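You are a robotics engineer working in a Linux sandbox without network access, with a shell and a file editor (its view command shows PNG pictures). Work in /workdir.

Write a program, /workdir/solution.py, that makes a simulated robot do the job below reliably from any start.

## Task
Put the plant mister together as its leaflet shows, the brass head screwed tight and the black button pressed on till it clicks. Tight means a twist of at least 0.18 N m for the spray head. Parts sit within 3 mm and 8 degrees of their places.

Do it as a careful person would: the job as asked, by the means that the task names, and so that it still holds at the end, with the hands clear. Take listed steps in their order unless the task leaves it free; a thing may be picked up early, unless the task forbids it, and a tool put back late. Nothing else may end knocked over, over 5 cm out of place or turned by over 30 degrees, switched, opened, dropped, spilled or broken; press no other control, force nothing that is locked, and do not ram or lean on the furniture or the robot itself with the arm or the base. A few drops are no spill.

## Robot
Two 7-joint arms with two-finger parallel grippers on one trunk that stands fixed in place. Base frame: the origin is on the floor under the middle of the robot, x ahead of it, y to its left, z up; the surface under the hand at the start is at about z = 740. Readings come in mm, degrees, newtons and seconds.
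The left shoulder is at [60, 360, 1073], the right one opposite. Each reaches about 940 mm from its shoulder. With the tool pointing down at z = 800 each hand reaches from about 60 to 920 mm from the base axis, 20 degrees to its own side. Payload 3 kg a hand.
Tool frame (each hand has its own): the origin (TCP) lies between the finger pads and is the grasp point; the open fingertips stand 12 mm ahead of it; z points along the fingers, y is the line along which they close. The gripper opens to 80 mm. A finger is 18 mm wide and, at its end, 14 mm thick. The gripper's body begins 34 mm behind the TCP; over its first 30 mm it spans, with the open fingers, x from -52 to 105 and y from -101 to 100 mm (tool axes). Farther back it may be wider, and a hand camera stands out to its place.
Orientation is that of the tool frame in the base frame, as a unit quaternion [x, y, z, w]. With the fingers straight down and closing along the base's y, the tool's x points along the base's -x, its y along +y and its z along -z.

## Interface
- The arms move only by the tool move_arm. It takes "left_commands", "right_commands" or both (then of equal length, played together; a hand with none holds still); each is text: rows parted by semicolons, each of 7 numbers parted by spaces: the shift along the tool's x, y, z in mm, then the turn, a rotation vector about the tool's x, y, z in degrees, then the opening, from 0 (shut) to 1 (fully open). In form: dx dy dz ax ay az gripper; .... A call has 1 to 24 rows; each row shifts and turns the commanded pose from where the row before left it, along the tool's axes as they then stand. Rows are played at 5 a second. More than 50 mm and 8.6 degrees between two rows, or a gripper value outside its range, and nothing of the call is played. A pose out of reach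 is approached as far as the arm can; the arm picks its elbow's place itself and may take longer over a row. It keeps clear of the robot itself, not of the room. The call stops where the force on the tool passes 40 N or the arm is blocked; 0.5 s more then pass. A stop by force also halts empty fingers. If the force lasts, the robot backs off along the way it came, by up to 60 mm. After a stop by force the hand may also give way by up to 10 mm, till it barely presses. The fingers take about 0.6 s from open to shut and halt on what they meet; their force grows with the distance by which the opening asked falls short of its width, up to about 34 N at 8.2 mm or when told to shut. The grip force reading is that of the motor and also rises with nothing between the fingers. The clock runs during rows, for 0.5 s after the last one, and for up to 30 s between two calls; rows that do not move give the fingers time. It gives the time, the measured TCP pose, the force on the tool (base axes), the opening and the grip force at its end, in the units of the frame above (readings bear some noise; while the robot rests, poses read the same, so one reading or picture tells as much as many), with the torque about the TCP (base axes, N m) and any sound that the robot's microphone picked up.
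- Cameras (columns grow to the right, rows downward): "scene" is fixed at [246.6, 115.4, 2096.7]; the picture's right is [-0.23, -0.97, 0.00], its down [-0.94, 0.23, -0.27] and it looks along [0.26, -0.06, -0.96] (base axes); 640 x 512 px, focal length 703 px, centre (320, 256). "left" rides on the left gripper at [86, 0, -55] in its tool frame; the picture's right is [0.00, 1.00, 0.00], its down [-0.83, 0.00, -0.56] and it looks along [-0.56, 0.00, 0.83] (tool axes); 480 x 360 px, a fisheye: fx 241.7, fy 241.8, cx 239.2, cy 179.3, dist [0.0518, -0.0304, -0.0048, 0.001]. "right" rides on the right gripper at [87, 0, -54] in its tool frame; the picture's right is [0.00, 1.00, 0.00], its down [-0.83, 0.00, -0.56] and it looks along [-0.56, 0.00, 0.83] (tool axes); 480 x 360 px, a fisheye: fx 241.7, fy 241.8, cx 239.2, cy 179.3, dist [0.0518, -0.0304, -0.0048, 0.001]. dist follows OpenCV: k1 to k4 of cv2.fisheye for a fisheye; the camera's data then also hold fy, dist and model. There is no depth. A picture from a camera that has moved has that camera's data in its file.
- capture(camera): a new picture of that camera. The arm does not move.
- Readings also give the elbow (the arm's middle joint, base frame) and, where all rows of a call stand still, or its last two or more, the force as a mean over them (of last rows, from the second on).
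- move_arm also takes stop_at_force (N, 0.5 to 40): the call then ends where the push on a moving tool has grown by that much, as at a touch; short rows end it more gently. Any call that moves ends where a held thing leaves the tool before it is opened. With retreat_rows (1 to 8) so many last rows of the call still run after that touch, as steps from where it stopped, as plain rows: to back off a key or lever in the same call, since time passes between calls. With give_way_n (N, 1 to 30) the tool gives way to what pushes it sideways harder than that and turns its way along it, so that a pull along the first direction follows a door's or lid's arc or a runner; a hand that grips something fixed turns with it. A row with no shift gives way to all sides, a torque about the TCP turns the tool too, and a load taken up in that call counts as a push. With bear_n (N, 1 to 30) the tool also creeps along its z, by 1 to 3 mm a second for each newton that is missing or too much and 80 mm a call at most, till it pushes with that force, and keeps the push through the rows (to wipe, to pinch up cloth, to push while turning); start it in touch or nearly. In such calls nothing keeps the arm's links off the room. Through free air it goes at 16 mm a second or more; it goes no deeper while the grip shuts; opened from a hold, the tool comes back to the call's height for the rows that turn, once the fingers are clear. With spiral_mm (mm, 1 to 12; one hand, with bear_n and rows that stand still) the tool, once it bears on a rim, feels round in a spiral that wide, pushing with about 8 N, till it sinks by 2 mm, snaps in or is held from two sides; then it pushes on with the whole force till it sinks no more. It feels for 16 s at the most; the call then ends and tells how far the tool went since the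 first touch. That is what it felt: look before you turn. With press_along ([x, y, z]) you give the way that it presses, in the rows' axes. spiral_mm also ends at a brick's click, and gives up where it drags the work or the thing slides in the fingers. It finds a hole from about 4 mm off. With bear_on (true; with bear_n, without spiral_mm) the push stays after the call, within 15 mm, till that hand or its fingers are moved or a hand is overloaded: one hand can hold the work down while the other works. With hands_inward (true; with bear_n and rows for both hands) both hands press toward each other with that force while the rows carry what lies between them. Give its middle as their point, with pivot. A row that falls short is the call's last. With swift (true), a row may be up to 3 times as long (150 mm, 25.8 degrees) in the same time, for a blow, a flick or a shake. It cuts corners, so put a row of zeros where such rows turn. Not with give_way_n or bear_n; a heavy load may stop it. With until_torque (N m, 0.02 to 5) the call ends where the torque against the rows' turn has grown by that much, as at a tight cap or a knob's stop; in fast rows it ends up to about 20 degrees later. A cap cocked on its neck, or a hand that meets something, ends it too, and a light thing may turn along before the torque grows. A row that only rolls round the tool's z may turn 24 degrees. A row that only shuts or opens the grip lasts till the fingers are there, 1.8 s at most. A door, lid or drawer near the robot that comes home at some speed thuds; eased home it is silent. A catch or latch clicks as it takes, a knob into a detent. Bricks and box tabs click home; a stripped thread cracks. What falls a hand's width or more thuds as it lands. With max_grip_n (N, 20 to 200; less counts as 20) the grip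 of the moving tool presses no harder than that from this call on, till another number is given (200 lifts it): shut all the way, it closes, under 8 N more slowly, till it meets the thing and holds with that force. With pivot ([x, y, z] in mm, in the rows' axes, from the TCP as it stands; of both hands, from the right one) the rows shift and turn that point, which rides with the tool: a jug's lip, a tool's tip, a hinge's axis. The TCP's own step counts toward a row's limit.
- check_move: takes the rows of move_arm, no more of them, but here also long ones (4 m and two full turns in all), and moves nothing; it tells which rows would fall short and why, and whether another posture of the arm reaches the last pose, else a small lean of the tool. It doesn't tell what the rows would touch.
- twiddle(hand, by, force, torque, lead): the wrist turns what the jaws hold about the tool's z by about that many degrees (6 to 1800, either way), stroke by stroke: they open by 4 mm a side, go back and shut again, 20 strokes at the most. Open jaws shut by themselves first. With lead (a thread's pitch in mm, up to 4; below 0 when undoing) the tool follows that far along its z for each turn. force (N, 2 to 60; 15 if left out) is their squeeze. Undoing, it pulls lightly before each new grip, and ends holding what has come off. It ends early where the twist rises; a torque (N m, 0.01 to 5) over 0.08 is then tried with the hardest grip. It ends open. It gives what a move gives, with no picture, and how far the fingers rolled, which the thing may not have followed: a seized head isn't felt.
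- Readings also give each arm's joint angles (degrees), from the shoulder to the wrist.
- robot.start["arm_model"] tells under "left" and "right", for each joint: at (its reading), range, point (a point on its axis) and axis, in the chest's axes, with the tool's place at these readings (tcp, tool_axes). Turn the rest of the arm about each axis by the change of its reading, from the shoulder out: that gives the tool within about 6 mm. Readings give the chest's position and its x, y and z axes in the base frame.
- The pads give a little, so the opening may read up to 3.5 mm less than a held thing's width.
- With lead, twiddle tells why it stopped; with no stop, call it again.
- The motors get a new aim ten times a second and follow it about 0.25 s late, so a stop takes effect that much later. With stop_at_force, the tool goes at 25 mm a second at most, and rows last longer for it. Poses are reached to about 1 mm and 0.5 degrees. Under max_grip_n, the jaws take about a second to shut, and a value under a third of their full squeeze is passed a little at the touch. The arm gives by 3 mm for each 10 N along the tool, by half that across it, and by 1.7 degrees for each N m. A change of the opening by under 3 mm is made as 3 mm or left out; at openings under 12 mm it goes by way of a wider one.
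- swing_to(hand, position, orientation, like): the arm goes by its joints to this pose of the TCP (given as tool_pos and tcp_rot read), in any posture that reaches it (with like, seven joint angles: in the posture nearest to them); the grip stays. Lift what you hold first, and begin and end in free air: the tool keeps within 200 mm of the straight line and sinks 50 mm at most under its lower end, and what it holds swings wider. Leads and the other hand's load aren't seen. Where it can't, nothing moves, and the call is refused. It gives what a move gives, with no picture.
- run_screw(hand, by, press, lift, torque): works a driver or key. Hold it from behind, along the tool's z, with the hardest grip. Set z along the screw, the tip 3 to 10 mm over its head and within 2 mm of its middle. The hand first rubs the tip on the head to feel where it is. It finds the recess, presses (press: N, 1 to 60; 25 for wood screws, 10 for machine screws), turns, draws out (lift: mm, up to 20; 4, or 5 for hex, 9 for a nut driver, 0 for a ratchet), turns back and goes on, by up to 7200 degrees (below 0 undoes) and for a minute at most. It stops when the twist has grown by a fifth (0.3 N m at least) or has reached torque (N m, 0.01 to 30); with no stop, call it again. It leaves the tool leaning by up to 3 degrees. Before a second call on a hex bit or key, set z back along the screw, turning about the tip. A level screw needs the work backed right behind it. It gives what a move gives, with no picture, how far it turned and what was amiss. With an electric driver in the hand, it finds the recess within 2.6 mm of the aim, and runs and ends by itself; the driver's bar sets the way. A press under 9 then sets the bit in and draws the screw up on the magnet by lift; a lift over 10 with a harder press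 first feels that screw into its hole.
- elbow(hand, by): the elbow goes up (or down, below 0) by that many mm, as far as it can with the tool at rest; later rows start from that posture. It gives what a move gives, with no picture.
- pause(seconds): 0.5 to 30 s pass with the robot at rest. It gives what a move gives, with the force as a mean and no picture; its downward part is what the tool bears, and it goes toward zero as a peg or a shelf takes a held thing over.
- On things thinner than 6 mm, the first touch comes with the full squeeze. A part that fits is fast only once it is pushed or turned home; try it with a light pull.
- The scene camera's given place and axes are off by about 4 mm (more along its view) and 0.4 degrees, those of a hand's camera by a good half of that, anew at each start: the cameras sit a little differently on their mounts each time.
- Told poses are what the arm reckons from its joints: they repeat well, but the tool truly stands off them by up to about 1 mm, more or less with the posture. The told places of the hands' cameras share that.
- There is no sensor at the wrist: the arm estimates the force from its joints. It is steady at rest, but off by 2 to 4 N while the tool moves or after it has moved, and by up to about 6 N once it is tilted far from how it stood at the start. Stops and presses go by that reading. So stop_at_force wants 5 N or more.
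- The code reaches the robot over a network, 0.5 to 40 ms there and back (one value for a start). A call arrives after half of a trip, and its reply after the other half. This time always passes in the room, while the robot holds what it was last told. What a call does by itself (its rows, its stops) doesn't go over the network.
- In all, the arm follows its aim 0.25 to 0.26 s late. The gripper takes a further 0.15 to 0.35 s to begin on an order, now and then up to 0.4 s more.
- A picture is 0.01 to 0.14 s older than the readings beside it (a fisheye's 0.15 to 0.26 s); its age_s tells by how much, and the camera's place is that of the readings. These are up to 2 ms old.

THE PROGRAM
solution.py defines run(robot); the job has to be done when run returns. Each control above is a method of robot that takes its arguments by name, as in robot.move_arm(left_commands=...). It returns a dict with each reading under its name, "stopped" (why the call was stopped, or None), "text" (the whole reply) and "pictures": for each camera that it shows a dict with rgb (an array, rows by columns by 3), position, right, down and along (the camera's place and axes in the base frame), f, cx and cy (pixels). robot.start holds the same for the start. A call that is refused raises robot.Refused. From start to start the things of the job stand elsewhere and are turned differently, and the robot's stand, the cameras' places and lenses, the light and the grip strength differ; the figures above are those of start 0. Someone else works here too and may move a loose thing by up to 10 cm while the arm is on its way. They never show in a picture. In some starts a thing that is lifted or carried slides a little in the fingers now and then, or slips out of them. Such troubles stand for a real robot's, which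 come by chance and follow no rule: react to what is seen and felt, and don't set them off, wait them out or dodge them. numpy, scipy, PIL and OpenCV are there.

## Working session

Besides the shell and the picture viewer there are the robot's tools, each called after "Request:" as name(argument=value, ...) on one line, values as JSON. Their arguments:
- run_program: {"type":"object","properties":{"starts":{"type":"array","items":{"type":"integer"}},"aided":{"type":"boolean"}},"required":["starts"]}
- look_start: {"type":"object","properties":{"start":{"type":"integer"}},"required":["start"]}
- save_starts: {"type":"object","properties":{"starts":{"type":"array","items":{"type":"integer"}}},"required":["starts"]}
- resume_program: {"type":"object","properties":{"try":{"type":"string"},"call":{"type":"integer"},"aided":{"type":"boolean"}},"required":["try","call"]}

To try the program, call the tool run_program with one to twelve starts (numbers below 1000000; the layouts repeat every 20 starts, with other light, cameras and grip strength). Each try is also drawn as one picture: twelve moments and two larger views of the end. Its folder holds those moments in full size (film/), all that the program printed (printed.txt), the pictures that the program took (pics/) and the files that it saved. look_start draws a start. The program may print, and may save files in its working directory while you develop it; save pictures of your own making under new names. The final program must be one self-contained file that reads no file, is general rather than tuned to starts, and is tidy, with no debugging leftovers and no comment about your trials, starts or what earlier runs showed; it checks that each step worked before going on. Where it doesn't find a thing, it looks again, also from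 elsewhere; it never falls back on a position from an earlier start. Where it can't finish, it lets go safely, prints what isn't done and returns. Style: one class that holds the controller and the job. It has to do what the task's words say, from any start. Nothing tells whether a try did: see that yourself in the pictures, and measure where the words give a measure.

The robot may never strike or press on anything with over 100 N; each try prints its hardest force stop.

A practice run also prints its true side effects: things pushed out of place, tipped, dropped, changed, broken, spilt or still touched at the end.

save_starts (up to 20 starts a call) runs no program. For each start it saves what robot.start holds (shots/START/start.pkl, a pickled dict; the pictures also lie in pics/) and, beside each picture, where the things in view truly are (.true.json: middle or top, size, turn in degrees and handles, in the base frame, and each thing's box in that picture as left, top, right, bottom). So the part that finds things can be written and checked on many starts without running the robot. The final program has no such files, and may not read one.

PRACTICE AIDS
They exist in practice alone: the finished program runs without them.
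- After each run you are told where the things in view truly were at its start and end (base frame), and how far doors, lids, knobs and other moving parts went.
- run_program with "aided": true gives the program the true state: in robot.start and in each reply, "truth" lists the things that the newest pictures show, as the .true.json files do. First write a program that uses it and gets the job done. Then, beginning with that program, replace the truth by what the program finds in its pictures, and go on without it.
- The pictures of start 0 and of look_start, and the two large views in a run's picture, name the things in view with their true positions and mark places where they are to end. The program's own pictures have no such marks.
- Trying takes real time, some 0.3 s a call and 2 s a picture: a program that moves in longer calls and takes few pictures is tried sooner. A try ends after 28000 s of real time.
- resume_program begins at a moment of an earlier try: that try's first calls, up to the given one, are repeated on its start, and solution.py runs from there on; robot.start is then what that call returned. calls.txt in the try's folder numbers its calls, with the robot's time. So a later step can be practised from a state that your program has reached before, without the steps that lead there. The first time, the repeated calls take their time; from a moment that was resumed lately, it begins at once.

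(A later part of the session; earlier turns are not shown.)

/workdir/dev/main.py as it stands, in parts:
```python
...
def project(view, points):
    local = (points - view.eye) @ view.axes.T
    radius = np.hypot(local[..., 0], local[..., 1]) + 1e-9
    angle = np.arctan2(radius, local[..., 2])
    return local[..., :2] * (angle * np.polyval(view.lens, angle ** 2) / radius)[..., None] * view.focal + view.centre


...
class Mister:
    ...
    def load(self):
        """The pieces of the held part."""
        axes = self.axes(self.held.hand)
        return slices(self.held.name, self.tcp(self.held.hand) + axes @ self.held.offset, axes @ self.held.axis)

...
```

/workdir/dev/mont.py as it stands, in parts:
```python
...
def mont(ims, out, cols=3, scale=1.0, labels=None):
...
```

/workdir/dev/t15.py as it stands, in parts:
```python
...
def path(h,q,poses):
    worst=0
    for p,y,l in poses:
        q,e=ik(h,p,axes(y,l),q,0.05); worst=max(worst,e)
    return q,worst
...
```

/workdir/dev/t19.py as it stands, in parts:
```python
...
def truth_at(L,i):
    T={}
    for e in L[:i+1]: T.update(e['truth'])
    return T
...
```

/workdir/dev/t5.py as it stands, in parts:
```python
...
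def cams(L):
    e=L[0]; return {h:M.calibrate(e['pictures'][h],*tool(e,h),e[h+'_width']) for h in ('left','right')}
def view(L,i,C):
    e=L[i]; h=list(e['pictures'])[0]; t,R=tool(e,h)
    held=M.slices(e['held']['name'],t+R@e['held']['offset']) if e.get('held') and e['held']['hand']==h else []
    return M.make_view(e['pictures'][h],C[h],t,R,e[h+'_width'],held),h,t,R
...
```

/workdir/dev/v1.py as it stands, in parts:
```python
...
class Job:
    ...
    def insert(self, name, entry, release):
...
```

```bash
cd /workdir; for s in 61 62; do echo == $s; grep -E "^[0-9]+ (find|grip |TOSS)" runs/036_start$s/dev.txt | cut -c1-170 | head -3; done; for s in 64; do echo == $s; grep -E "^[0-9]+ (find \w+ 3|grip |lowered|twist)" runs/036_start$s/dev.txt | cut -c1-150 | sed 's/ err.*at//'; done; cd dev; cat > /tmp/e.py <<'E'
import sys; sys.path.insert(0,'/workdir/dev')
from t19 import *
ims=[]
for r in ('036_start61','036_start62','031_start2'):
    L=load('/workdir/runs/'+r); C=cams(L)
    caps=[k for k,e in enumerate(L) if e['kind']=='capture' and 'survey' in e['tag']][4:8]
    c=np.array(truth_at(L,caps[-1])['barrel']['centre'],float); print(r,caps,truth_at(L,caps[-1])['barrel'])
    for k in caps:
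        v=view(L,k,C)[0]
        ims.append(cv2.resize(cv2.getRectSubPix(v.rgb,(130,130),tuple(float(x) for x in M.project(v,c[None])[0])),(330,330),interpolation=cv2.INTER_CUBIC))
mont(ims,'/tmp/a.png',cols=4)
E
python3 /tmp/e.py
```

```text
== 61
48 find barrel 4 True tilt 127 b 38 true 136 err [-62.2 -15.1  -9.1] at [858. 243. 790.]
64 find barrel 3 False tilt 127 b 38 true 136 err [-62.2 -15.1  -9.1] at [858. 243. 790.]
83 find barrel 4 True tilt 128 b 36 true 136 err [-61.9 -16.1  -9.2] at [858. 243. 790.]
== 62
67 find barrel 4 True tilt 140 b 39 true 140 err [-54.7 -29.3  -2.7] at [764.   3. 792.]
81 find barrel 3 False tilt 140 b 39 true 140 err [-54.7 -29.3  -2.7] at [764.   3. 792.]
98 find barrel 4 True tilt 180 b 0 true 140 err [-30.7 -10.2   9.5] at [764.   3. 792.]
== 64
85 find barrel 3 True tilt 84 b 63 true 84 [752. -50. 750.]
85 grip right barrel yaw 63 lean 0 upright None release 0 w 18 room 1
121 find barrel 3 True tilt 84 b 63 true 84 [752. -50. 750.]
121 grip right barrel yaw 63 lean -25 upright None release -25 w 6 room 1
149 find barrel 3 True tilt 84 b -167 true 84 [ 526. -275.  750.]
149 grip right barrel yaw 13 lean 0 upright 84 release None w 18 room 30
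164 lowered barrel calls 4 stops 0
222 find spring 3 True tilt 90 b -170 true 90 [539.  11. 746.]
222 grip left spring yaw 10 lean 0.0 upright 90 release None w 12 room 18
233 lowered spring calls 2 stops 0
287 find plunger 3 True tilt 91 b 178 true 91 [758. -56. 746.]
287 grip right plunger yaw -2 lean -1.432096184164962 upright 90 release None w 9 room 13
326 find plunger 3 True tilt 91 b -177 true 91 [739. -54. 746.]
326 grip right plunger yaw 3 lean 0 upright None release 0 w 9 room 16
353 find plunger 3 True tilt 91 b -161 true 91 [ 541. -199.  746.]
353 grip right plunger yaw 19 lean -1.432096184165033 upright 90 release None w 9 room 30
366 lowered plunger calls 3 stops 0
418 find head 3 True tilt 0 b 0 true 0 [ 651. -148.  756.]
418 grip right head yaw 68 lean 0 upright 0 release None w 36 room 26
431 lowered head calls 3 stops 0
598 twist 0.36 calls 29 head went 4.0 grip 33.1 h 105.0
656 find button 3 True tilt 180 b -180 true 180 [440. -61. 747.] 0.81:-1.65 0.80:-1.77 0.80:-1.87
656 grip left button yaw 8 lean -30 upright None release 52 w 24 room 30
685 find button 3 True tilt 90 b 24 true 90 [ 507. -160.  753.] 0.53:-0.09 -0.14:-0.00 -0.55:-1.10
685 grip left button yaw -156 lean -15.0 upright None release 52 w 24 room 13
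714 find button 3 True tilt 0 b 0 true 0 [ 502. -159.  748.] 0.82:0.01 0.82:0.03 0.81:0.18
714 grip left button yaw -18 lean 0 upright 0 release None w 24 room 23
728 lowered button calls 3 stops 0
036_start61 [37, 40, 45, 48] {'name': 'pump barrel', 'centre': [858.0, 243.0, 790.0], 'size': [27.0, 27.0, 122.0], 'yaw': -110.0, 'tilt': 136, 'foot_top_z': [734.0, 846.0]}
036_start62 [57, 60, 64, 67] {'name': 'pump barrel', 'centre': [764.0, 3.0, 792.0], 'size': [27.0, 27.0, 122.0], 'yaw': -104.0, 'tilt': 140, 'foot_top_z': [733.0, 851.0]}
031_start2 [58, 61, 67, 70] {'name': 'pump barrel', 'centre': [763.0, -27.0, 793.0], 'size': [27.0, 27.0, 122.0], 'yaw': -86.0, 'tilt': 140, 'foot_top_z': [736.0, 849.0]}
```

View /tmp/a.png

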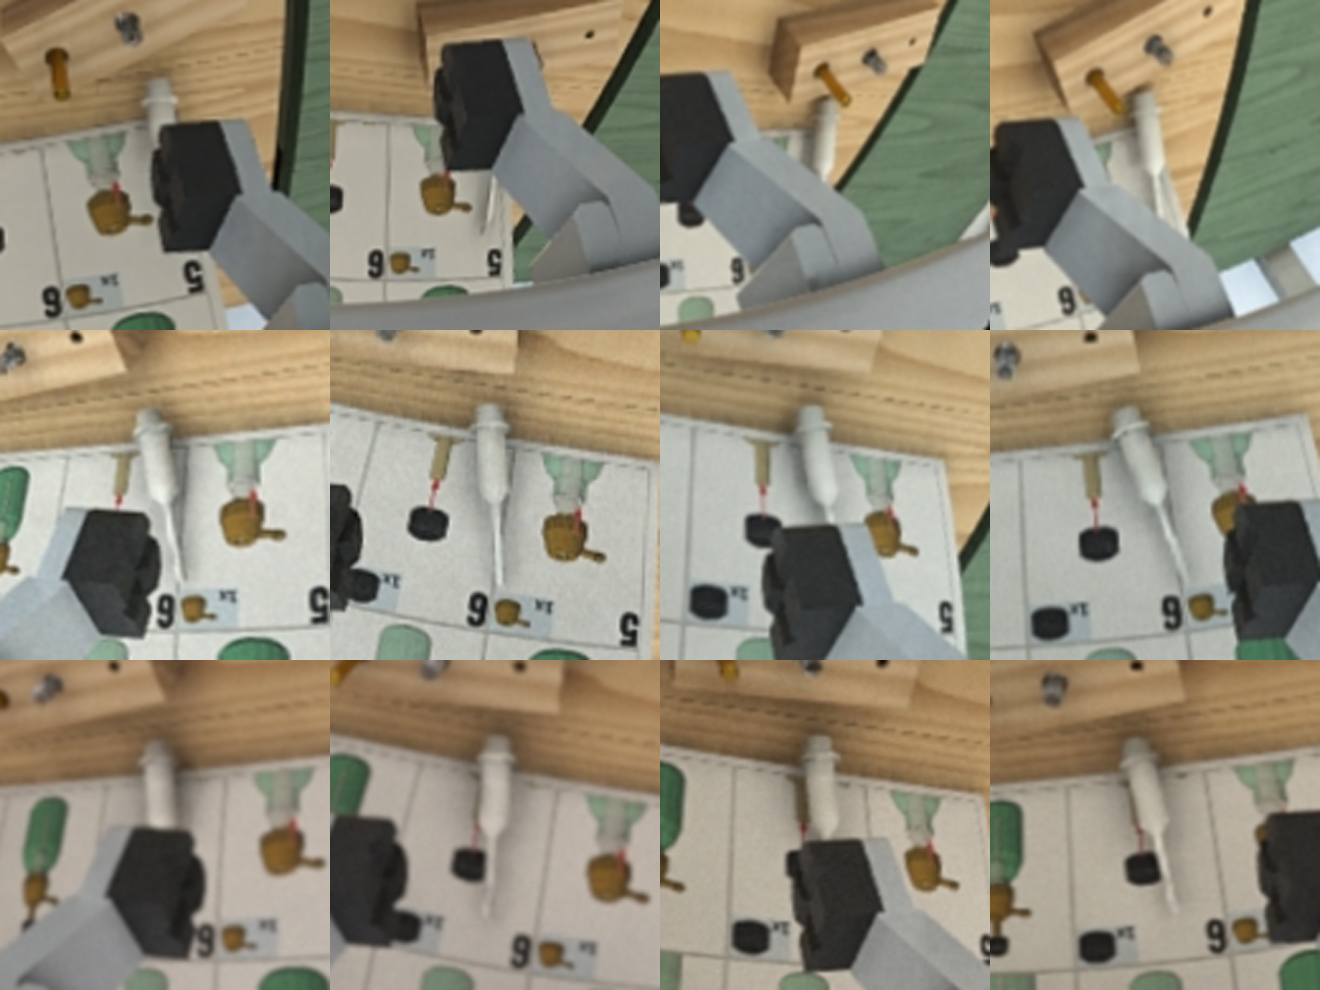

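```bash
cd /workdir; wc -l dev/main.py
```

```text
1177 dev/main.py
```

```bash
cd /workdir; sed -n 1,420p dev/main.py
```

```text
"""Puts the plant mister together: barrel, spring and plunger go into the bottle, then the head and the button on it.

The parts are solids of revolution. They are found by fitting their outlines to the hand cameras' pictures.
Lengths are in mm and angles in degrees. A hand's orientation is a yaw about the vertical and a lean about the line
along which it closes; with both at zero it points down, its camera toward the robot.
"""
from itertools import product
from types import SimpleNamespace

import cv2
import numpy as np
from scipy import ndimage
from scipy.spatial import cKDTree
from scipy.spatial.transform import Rotation

TABLE = 740.0
UP = np.array([0.0, 0.0, 1.0])
STILL = [0] * 6
GREEN, BRASS, GREY, BLACK, HOLE = range(5)
NOTHING = 255


def solid(tint, profile, grip, width, rest=0, release=0, seat=0, bores=(0, 0), piston=0, slope=0, sway=0):
    """A part. Its profile is (height, radius) from the base up; `bores` are the radii of the holes in its base and in
    its top, `piston` is the height of a black foot.

    The fingers hold it at the height `grip`, `width` apart. `rest`, `release` and `seat` are the heights of its base
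    over the table as it is laid out, as it is let go and when it is home. Its axis has a `slope` where it lies, and
    may lean by `sway` in its slot of the rack.
    """
    profile = np.array(profile, float)
    return SimpleNamespace(tint=tint, profile=profile, length=profile[-1, 0], radius=profile[:, 1].max(), grip=grip,
                           width=width, rest=rest, release=release, seat=seat, bores=bores, piston=piston,
                           slope=slope, sway=sway)


PARTS = {
    'bottle': solid(GREEN, [(0, 27), (3, 29), (68, 29), (84, 25), (97, 14), (115, 14)], grip=108, width=28),
    'barrel': solid(GREY, [(0, 3), (51, 3), (56, 9.6), (106, 9.6), (106, 14), (108.5, 14), (108.5, 9.5), (123, 9.5)],
                    grip=123, width=18.5, rest=6, release=10, seat=10, bores=(0, 7), slope=0.1),
    'spring': solid(GREY, [(0, 6), (30, 6)], grip=32, width=11, rest=32, release=113, seat=78, sway=30),
    'plunger': solid(BRASS, [(0, 6), (11, 6), (11, 4.7), (60.3, 4.7), (62, 3.9)],
                     grip=60, width=9, rest=22, release=110.5, seat=110, piston=11, slope=-0.025, sway=10),
    'head': solid(BRASS, [(0, 18.6), (13.5, 18.6), (13.5, 17.2), (29, 14), (32, 12.6)],
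                  grip=20, width=36.5, release=120, seat=112, bores=(14.5, 5.2), slope=-0.3),
    'button': solid(BLACK, [(0, 12), (12.5, 12.4), (14, 8), (15, 0)], grip=13.5, width=24, release=162, seat=164),
}
RACKED = ('barrel', 'spring', 'plunger')
RACK_PITCH, RACK_SIZE, RACK_TOP, RACK_RIM = 50, (150, 60), 42, 46
NOZZLE_HEIGHT, NOZZLE_REACH = 23, 40.5
NECK_TOP, HEAD_DOWN, THREAD_TURN = 115, 105, 1300
CROWN_GRIP = 139.5
EMPTY_BORE = 72  # square mm: the least dark area that an empty barrel shows from above
TIGHT, FIRM = 0.28, 0.5  # N m: the twist that is accepted, and the one that is aimed at

SHOULDER = {'left': np.array([60.0, 360.0, TABLE]), 'right': np.array([60.0, -360.0, TABLE])}
PARK = {'left': np.array([380.0, 480.0, 1050.0]), 'right': np.array([380.0, -480.0, 1050.0])}
OTHER, INWARD = {'left': 'right', 'right': 'left'}, {'left': -1, 'right': 1}
REACH, TRAVEL = 745, 1010
SIDEWAYS = 105  # the yaw, inward from the shoulder's heading, at which a hand can lean farthest
LEAST_LEAN, MOST_LEAN = -30, 52  # of a hand whose fingertips are on the table
HOLD_LEAN, HOLD_HEIGHT = -62, 73
HOLD_POSTURE = [10, 10, 20, 135, 140, 30, -165]
PARK_POSTURE = [-10, -35, 0, 155, 0, 60, -10]
# Boxes as ranges of the tool's x, y and z; a finger's y counts outward from its pad.
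FINGER = [((-9, 9), (0, 14), (-12, 12)), ((-12, 12), (0, 28), (-35, -12))]
BODY = [((-22, 22), (-101, 101), (-110, -35)), ((-52, -30), (-15, 15), (-80, -45)), ((75, 110), (-15, 15), (-85, -47)),
        ((22, 75), (-15, 15), (-100, -70)), ((-45, 45), (-45, 45), (-200, -110))]


def lattice(*ranges):
    return np.stack(np.meshgrid(*ranges, indexing='ij'), -1)


CELL = 4
GRID = lattice(np.arange(300.0, 1000, CELL), np.arange(-520.0, 480, CELL), [TABLE])[:, :, 0]


def unit(angle):
    angle = np.radians(angle)
    return np.stack([np.cos(angle), np.sin(angle), 0 * angle], -1)


def bearing(vector):
    return np.degrees(np.arctan2(vector[1], vector[0]))


def tilt(axis):
    return np.degrees(np.arctan2(np.hypot(axis[0], axis[1]), axis[2]))


def apart(a, b):
    """Level distance."""
    return np.linalg.norm((a - b)[..., :2], axis=-1)


def raised(point, height):
    """The point of the same vertical at this height over the table."""
    return np.array([point[0], point[1], TABLE + height])


def wrap(angle, period=360):
    return (angle + period / 2) % period - period / 2


def ramp(value, low, high):
    return np.clip((value - low) / (high - low), 0, 1)


def circle(axis):
    """Points at a distance of 1 round an axis."""
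    return unit(np.arange(0, 360, 12))[:, :2] @ np.linalg.svd([axis])[2][1:]


def tool_axes(yaw, lean=0.0):
    return Rotation.from_euler('ZY', [yaw, 180 + lean], degrees=True).as_matrix()


def hand_points(tcp, yaw, lean, width):
    """Points that fill the hand at this pose."""
    def fill(boxes):
        return np.vstack([lattice(*[np.linspace(a, b, (b - a) // 14 + 2) for a, b in box]).reshape(-1, 3)
                          for box in boxes])
    finger = fill(FINGER) + [0, width / 2, 0]
    return tcp + np.vstack([finger, finger * [1, -1, 1], fill(BODY)]) @ tool_axes(yaw, lean).T


def unwind(hand, tcp, yaw, lean):
    """The yaw in the wrist's range that gives this pose; None where there is none, or the wrist is out of reach."""
    easiest = bearing(tcp - SHOULDER[hand]) + 40 * INWARD[hand]
    wrist = apart(tcp - 207 * tool_axes(yaw, lean)[:, 2], SHOULDER[hand])
    reached = not lean or wrist < min(REACH + 25, apart(tcp, SHOULDER[hand]) + 115)
    return easiest + wrap(yaw - easiest) if reached and abs(wrap(yaw - easiest)) < 146 else None


def caution(room):
    """Options that make a move slow and end it at a touch, where there is little room for the hand."""
    return {'stop_at_force': 10} if room < 12 else {}


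def clicked(reply):
    return any(sound in str(reply.get('heard')) for sound in ('snap', 'click'))


def headroom(clearance, points, height):
    """The least height, from this one up, by which these points have to be raised to be clear of everything."""
    while height < TRAVEL + 20 and clearance(points + height * UP) < 15:
        height += 15
    return height


def climb(score, start, spread, rounds):
    """Maximises a batch score by a random search that narrows round by round."""
    rng = np.random.default_rng(0)
    best, spread = np.array(start, float), np.array(spread, float)
    for count in [800] + [150] * rounds:
        trials = best + rng.uniform(-1, 1, (count, len(best))) * spread
        trials[0] = best
        best, spread = trials[score(trials).argmax()], spread / 2
    return best


def fisheye(picture, eye):
    u, _, v = np.linalg.svd([picture['right'], picture['down'], picture['along']])
    return SimpleNamespace(rgb=picture['rgb'], eye=np.array(eye), axes=u @ v,
                           lens=[*picture['dist'][::-1], 1], focal=np.array([picture['f'], picture['fy']]),
                           centre=np.array([picture['cx'], picture['cy']]))


def project(view, points):
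    local = (points - view.eye) @ view.axes.T
    radius = np.hypot(local[..., 0], local[..., 1]) + 1e-9
    angle = np.arctan2(radius, local[..., 2])
    return local[..., :2] * (angle * np.polyval(view.lens, angle ** 2) / radius)[..., None] * view.focal + view.centre


def sample(image, pixels):
    rows = pixels.reshape(-1, pixels.shape[-2], 2).astype(np.float32)
    return cv2.remap(image, rows, None, cv2.INTER_LINEAR).reshape(pixels.shape[:-1] + image.shape[2:])


def calibrate(picture, tcp, axes, width):
    """A camera's place on its hand, by the seams between pads and fingers, and its colour of the table."""
    view = fisheye(picture, picture['position'])
    grey = cv2.GaussianBlur(view.rgb.mean(2).astype(np.float32), (0, 0), 0.7)
    corner = np.array([10.0, width / 2 + 8.8, -5.8])
    seam = corner + [step for d in range(2, 16, 2) for step in ((0, 0, d), (-d, 0, 0))]
    seam = np.vstack([seam, seam * [1, -1, 1]])
    outward = np.sign(seam) * [0, 1, 0]

    def step(offsets, gap):
        finger, pad = (sample(grey, project(view, tcp + (seam + d * outward - offsets[:, None]) @ axes.T))
                       for d in (gap, -gap))
        return (finger - pad).mean(1)
    rough = climb(lambda offsets: step(offsets, 2.0), [0, 0, 0], [9, 9, 9], 4)
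    offset = climb(lambda offsets: step(offsets, 0.5), rough, [2, 2, 2], 6)
    wood = sample(view.rgb, project(view, GRID[45:105:2, 80:170:2].reshape(-1, 3)))
    unclipped = wood[:, 0] <= max(250, np.percentile(wood[:, 0], 20))
    return SimpleNamespace(mount=axes.T @ (view.eye - tcp) + offset, wood=np.median(wood[unclipped], 0))


def make_view(picture, camera, tcp, axes, width, held):
    """A picture with its layers: how much each pixel has of each tint, of bare wood, and whether the hand hides it."""
    view = fisheye(picture, tcp + axes @ camera.mount)
    view.before = None
    smooth = cv2.GaussianBlur(view.rgb.astype(np.float32), (0, 0), 0.7)
    view.colour = np.log((smooth + 8) / (camera.wood + 8)).astype(np.float32)
    red, light, blue = view.colour.transpose(2, 0, 1)
    red = np.where(view.rgb[..., 0] > 250, np.maximum(red, light), red)
    green, blue = light - red, blue - (red + light) / 2
    boxes = [lattice((-11, 11), side * (width / 2 + np.array(ys)), zs) for side in (1, -1)
             for ys, zs in (((0, 17), (-12, 13)), ((5, 30), (-24, 0)), ((12, 42), (-36, -16)))]
    boxes += [lattice((-20, 26), (y, y + 20), (-36, -35)) for y in range(-100, 100, 20)]
    hand = [(tcp + box.reshape(-1, 3) @ axes.T, GREY) for box in boxes]
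    rows, columns = np.indices(light.shape)
    lit = np.hypot(columns - view.centre[0], rows - view.centre[1]) < 1.03 * view.focal[0]
    view.open = ndimage.binary_erosion(lit & (paint(view, hand + held)[0] == NOTHING), iterations=3).astype(np.float32)
    view.wood = ramp(abs(green), 0.13, 0.09) * ramp(abs(blue + 0.03), 0.18, 0.13)
    shade = float(np.clip(np.median(np.append(light[view.open * view.wood > 0.5], 0)), -0.5, 0))
    plain = ramp(green, 0.36, 0.24)
    view.tints = {GREEN: ramp(green, 0.1, 0.35), BRASS: ramp(blue, -0.1, -0.55), GREY: plain * ramp(blue, 0.05, 0.2),
                  BLACK: plain * ramp(blue, -0.4, -0.2) * ramp(light - shade, -0.3, -0.92),
                  HOLE: ramp(light, -0.1, -1.5)}
    return view


def slices(name, base, axis=UP, bores=True):
    """A part as thin convex pieces, each with its tint."""
    part, ring, pieces = PARTS[name], circle(axis), []
    for low, high in zip(part.profile, part.profile[1:]):
        levels = np.linspace(low, high, int(high[0] - low[0]) // 4 + 2)
        rings = [base + height * axis + radius * ring for height, radius in levels]
        pieces += [(np.vstack(pair), BLACK if high[0] <= part.piston else part.tint) for pair in zip(rings, rings[1:])]
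    return pieces + [(base + height * axis + radius * ring, HOLE)
                     for height, radius in zip((-0.1, part.length + 0.1), part.bores) if radius and bores]


def corners(pieces):
    return np.vstack([points for points, _ in pieces])


def paint(view, pieces, scale=1):
    """Draws the pieces' tints from far to near; also gives each piece's hull."""
    canvas = np.full(np.array(view.rgb.shape[:2]) * scale, NOTHING, np.uint8)
    hulls = []
    for points, tint in sorted(pieces, key=lambda piece: -np.linalg.norm(piece[0].mean(0) - view.eye)):
        pixels = project(view, points)
        order = cv2.convexHull(pixels.astype(np.float32), returnPoints=False)[:, 0]
        cv2.fillConvexPoly(canvas, np.round(pixels[order] * scale * 16).astype(np.int32), tint, shift=4)
        hulls.append((points[order], pixels[order], tint))
    return canvas, hulls


def outline(view, pieces, floor):
    """The visible edges above a height over the table, weighted so that all their directions count alike."""
    canvas, hulls = paint(view, pieces, 4)
    points = np.vstack([(hull + np.roll(hull, -1, 0)) / 2 for hull, _, _ in hulls])
    sides = np.vstack([np.roll(pixels, -1, 0) - pixels for _, pixels, _ in hulls])
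    tints = np.concatenate([[tint] * len(pixels) for _, pixels, tint in hulls])
    lengths = np.linalg.norm(sides, axis=1) + 1e-9
    normals = sides[:, ::-1] * [1, -1] / lengths[:, None]
    inner, outer = (sample(canvas, 4 * (project(view, points) + d * normals)) for d in (-0.6, 0.6))
    keep = (inner == tints) & (outer != tints) & (outer != HOLE) & (points[:, 2] > TABLE + floor - 1)
    sectors = (tints * 8 + np.round(np.arctan2(*normals.T) * 4 / np.pi).astype(int) % 8)[keep]
    weights = lengths[keep] / (np.bincount(sectors, lengths[keep])[sectors] + 4)
    return SimpleNamespace(view=view, points=points[keep], normals=normals[keep], tints=tints[keep], weights=weights)


def moved(points, motions, pivot):
    """The points after each motion, a shift and a rotation vector about the pivot."""
    turns = Rotation.from_rotvec(-motions[:, 3:], degrees=True).as_matrix()
    return (points - pivot) @ turns + pivot + motions[:, None, :3]


def contrast(edges, motions, pivot, gaps, sharp=False):
    """For each motion of the outlines, how well the pictures show each edge's tint on its inner side alone."""
    found = seen = 0
    for edge in edges:
        pixels = project(edge.view, moved(edge.points, motions, pivot))
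        steps = np.zeros(pixels.shape[:2])
        for gap in gaps:
            inner, outer = pixels - gap * edge.normals, pixels + gap * edge.normals
            for tint in set(edge.tints):
                layer, own = edge.view.tints[tint], edge.tints == tint
                steps[:, own] += sample(layer, inner[:, own]) - sample(layer, outer[:, own])
            if sharp:
                change = sample(edge.view.colour, inner) - sample(edge.view.colour, outer)
                steps += np.minimum(np.linalg.norm(change, axis=-1), 1)
        weights = edge.weights * sample(edge.view.open, pixels)
        found, seen = found + (steps * weights).sum(1) / len(gaps), seen + weights.sum(1)
    return found / np.maximum(seen, sum(edge.weights.sum() for edge in edges) / 2)


def fit(views, pieces, base, shift, floor=0, axis=UP, turn=(0, 0, 0)):
    """Moves pieces onto the pictures, within a shift and a turn. Gives their base, their axis and a score up to 1."""
    spread, marks = np.array([*shift, *turn]), np.array([base, base + axis])
    for gaps, rounds, sharp in (((2, 5), 2, False), ((0.8, 1.6), 4, True)):
        edges = [edge for edge in (outline(view, pieces, floor) for view in views) if len(edge.points)]
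        if not edges:
            return SimpleNamespace(base=base, axis=axis, score=0.0)
        pivot = edges[0].points.mean(0)
        motion = climb(lambda motions: contrast(edges, motions, pivot, gaps, sharp), np.zeros(6), spread, rounds)[None]
        pieces = [(moved(points, motion, pivot)[0], tint) for points, tint in pieces]
        marks, spread = moved(marks, motion, pivot)[0], np.minimum(spread, [3, 3, 3, 8, 8, 8])
    return SimpleNamespace(base=marks[0], axis=marks[1] - marks[0], score=contrast(edges, motion, pivot, (2, 3))[0])


def fit_part(views, name, base, shift, floor=0, axis=UP, turn=(0, 0, 0)):
    return fit(views, slices(name, base, axis), base, shift, floor, axis, turn)


def vote(views, points, layer):
    """The mean of layer(view, pixels) at these points, over the views that show them."""
    found = seen = 0
    for view in views:
        pixels = project(view, points)
        visible = sample(view.open, pixels)
        found, seen = found + visible * layer(view, pixels), seen + visible
    return found / np.maximum(seen, min(2, len(views)))


def masked(view, pieces):
    """The view, blind where these pieces show."""
    clear = ndimage.binary_erosion(paint(view, pieces)[0] == NOTHING, iterations=2)
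    return SimpleNamespace(**{**vars(view), 'open': view.open * clear})


def changes(views):
    """The views with only those tints that the first picture from the same place did not have."""
    return [SimpleNamespace(**{**vars(view), 'tints': {
        tint: np.maximum(layer - cv2.dilate(view.before[tint], np.ones((3, 3))), 0) if view.before else layer
        for tint, layer in view.tints.items()}}) for view in views]


def search(views, name, region, support=0, axes=(UP,), floor=0):
    """The likeliest places of a part that rests at some height, with one of these axes or the opposite one."""
    if not region.any():
        return []
    part, box = PARTS[name], ndimage.find_objects(region.astype(int))[0]
    lowest = corners(slices(name, -part.length / 2 * axes[0], axes[0]))[:, 2].min()
    middles = GRID[box] + (support - lowest) * UP

    def stands_out(view, pixels):
        across = np.cross(points - view.eye, axis)
        across *= (np.interp(level, *part.profile.T) + 7) / (np.linalg.norm(across, axis=-1, keepdims=True) + 1e-6)
        beside = [sample(view.tints[part.tint], project(view, points + side * across)) for side in (1, -1)]
        return sample(view.tints[part.tint], pixels) - np.maximum(*beside)
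    evidence = np.zeros((len(axes), *middles.shape[:2]))
    for layer, axis in zip(evidence, axes):
        for level in np.linspace(max(floor - support, 0), part.length, 9)[1::2]:
            points = middles + (level - part.length / 2) * axis
            layer += ndimage.gaussian_filter(vote(views, points, stands_out), 0.6) * region[box] / 4
    best = evidence.max(0)
    peaks = [tuple(peak) for peak in np.argwhere((best == ndimage.maximum_filter(best, 9)) & (best > 0.1))]
    places, propped = [], 0.4 < abs(axes[0][2]) < 0.9
    turn = (16 * propped, 16 * propped, 20 * (len(axes) > 2))
    squat = len(axes) > 2 and part.length < 2 * part.radius
    for peak in sorted(peaks, key=lambda peak: -best[peak])[:3 if squat else 5]:
        likeliest = evidence[:, peak[0], peak[1]].argmax()
        for index in range(0, len(axes), 2) if squat else {likeliest, likeliest - len(axes) // 2}:
            base = middles[peak] - part.length / 2 * axes[index]
            places.append(fit_part(views, name, base, (10, 10, 8 * propped), floor, axes[index], turn))
    return places


def fan(slope):
    """Axes of this slope in all directions."""
    return (unit(np.arange(0, 360, 22.5)) + slope * UP) / np.hypot(1, slope)


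def dark_area(view, mouth):
    """How much of the barrel's mouth is dark, in square mm. Seen from straight above, a spring in it halves that."""
    points = mouth + lattice(np.arange(-8, 8.1, 0.5), np.arange(-8, 8.1, 0.5), [0])[:, :, 0]
    light = sample(view.rgb, project(view, points))[..., 1]
    return (light < 0.7 * light.min() + 0.3 * light.max()).sum() / 4


def button_axis(views, middle, axis):
    """This axis or the opposite one: of the button's two ends, the one with a dark socket is its base."""
    facing = np.array([(view.eye - middle) @ axis / np.linalg.norm(view.eye - middle) for view in views])
    sign = np.sign(facing[abs(facing).argmax()])
    views = [view for view, cosine in zip(views, facing * sign) if cosine > 0.8 * abs(facing).max()]
    end = middle + sign * PARTS['button'].length / 2 * axis
    socket, rim = (np.median(vote(views, end + radius * circle(axis), lambda view, at: sample(view.colour, at)[..., 1]))
                   for radius in (2, 8.5))
    return sign * axis * (-1 if socket < rim - 0.3 else 1)


def find_nozzle(views, base, axis, brass, expected):
    """The direction in which brass sticks out of the head; `brass` are the pieces that may hide it."""
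    angles = np.arange(0, 360, 2.0)
    points = base + NOZZLE_HEIGHT * axis + np.arange(24, NOZZLE_REACH - 1, 1.5)[:, None, None] * unit(angles)
    score = -abs(wrap(angles - expected)) / 90
    for view in views:
        score = score + sample(masked(view, brass).open * (2 * view.tints[BRASS] - 0.8), project(view, points)).sum(0)
    return angles[ndimage.gaussian_filter1d(score, 2, mode='wrap').argmax()]


def chart(views):
    """Where the table is bare, and how high the leaflet and other people's things stand on it."""
    wood = vote(views, GRID, lambda view, pixels: sample(view.wood, pixels))
    paper = vote(views, GRID, lambda view, pixels: sample(view.tints[GREY] * (1 - view.tints[BLACK]), pixels))
    paper = ndimage.binary_opening((paper > 0.6) & (GRID[..., 0] > 600), np.ones((3, 12)))
    leaflet = np.minimum(np.cumsum(np.maximum.accumulate(paper), 0) * CELL * 3.0, 270)
    copper = vote(views, GRID + 30 * UP, lambda view, at: sample(cv2.dilate(view.tints[BRASS], np.ones((9, 9))), at))
    return SimpleNamespace(wood=wood, leaflet=leaflet, copper=(copper > 0.6) & (leaflet == 0))


class Mister:
    """The controller and the job. A step that goes wrong raises RuntimeError and is tried again after a fresh look."""

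    def __init__(self, robot):
        self.robot = robot
        self.readings = dict(robot.start)
        self.opening = dict.fromkeys(SHOULDER, 1.0)
        self.yaw = dict.fromkeys(SHOULDER, 0.0)
        self.cameras = {hand: calibrate(robot.start['pictures'][hand], self.tcp(hand), self.axes(hand),
                                        self.width(hand)) for hand in SHOULDER}
        self.at = {}  # the base of the bottle, and of each part that is not on it yet
        self.up = dict.fromkeys(PARTS, UP)  # their axes
```

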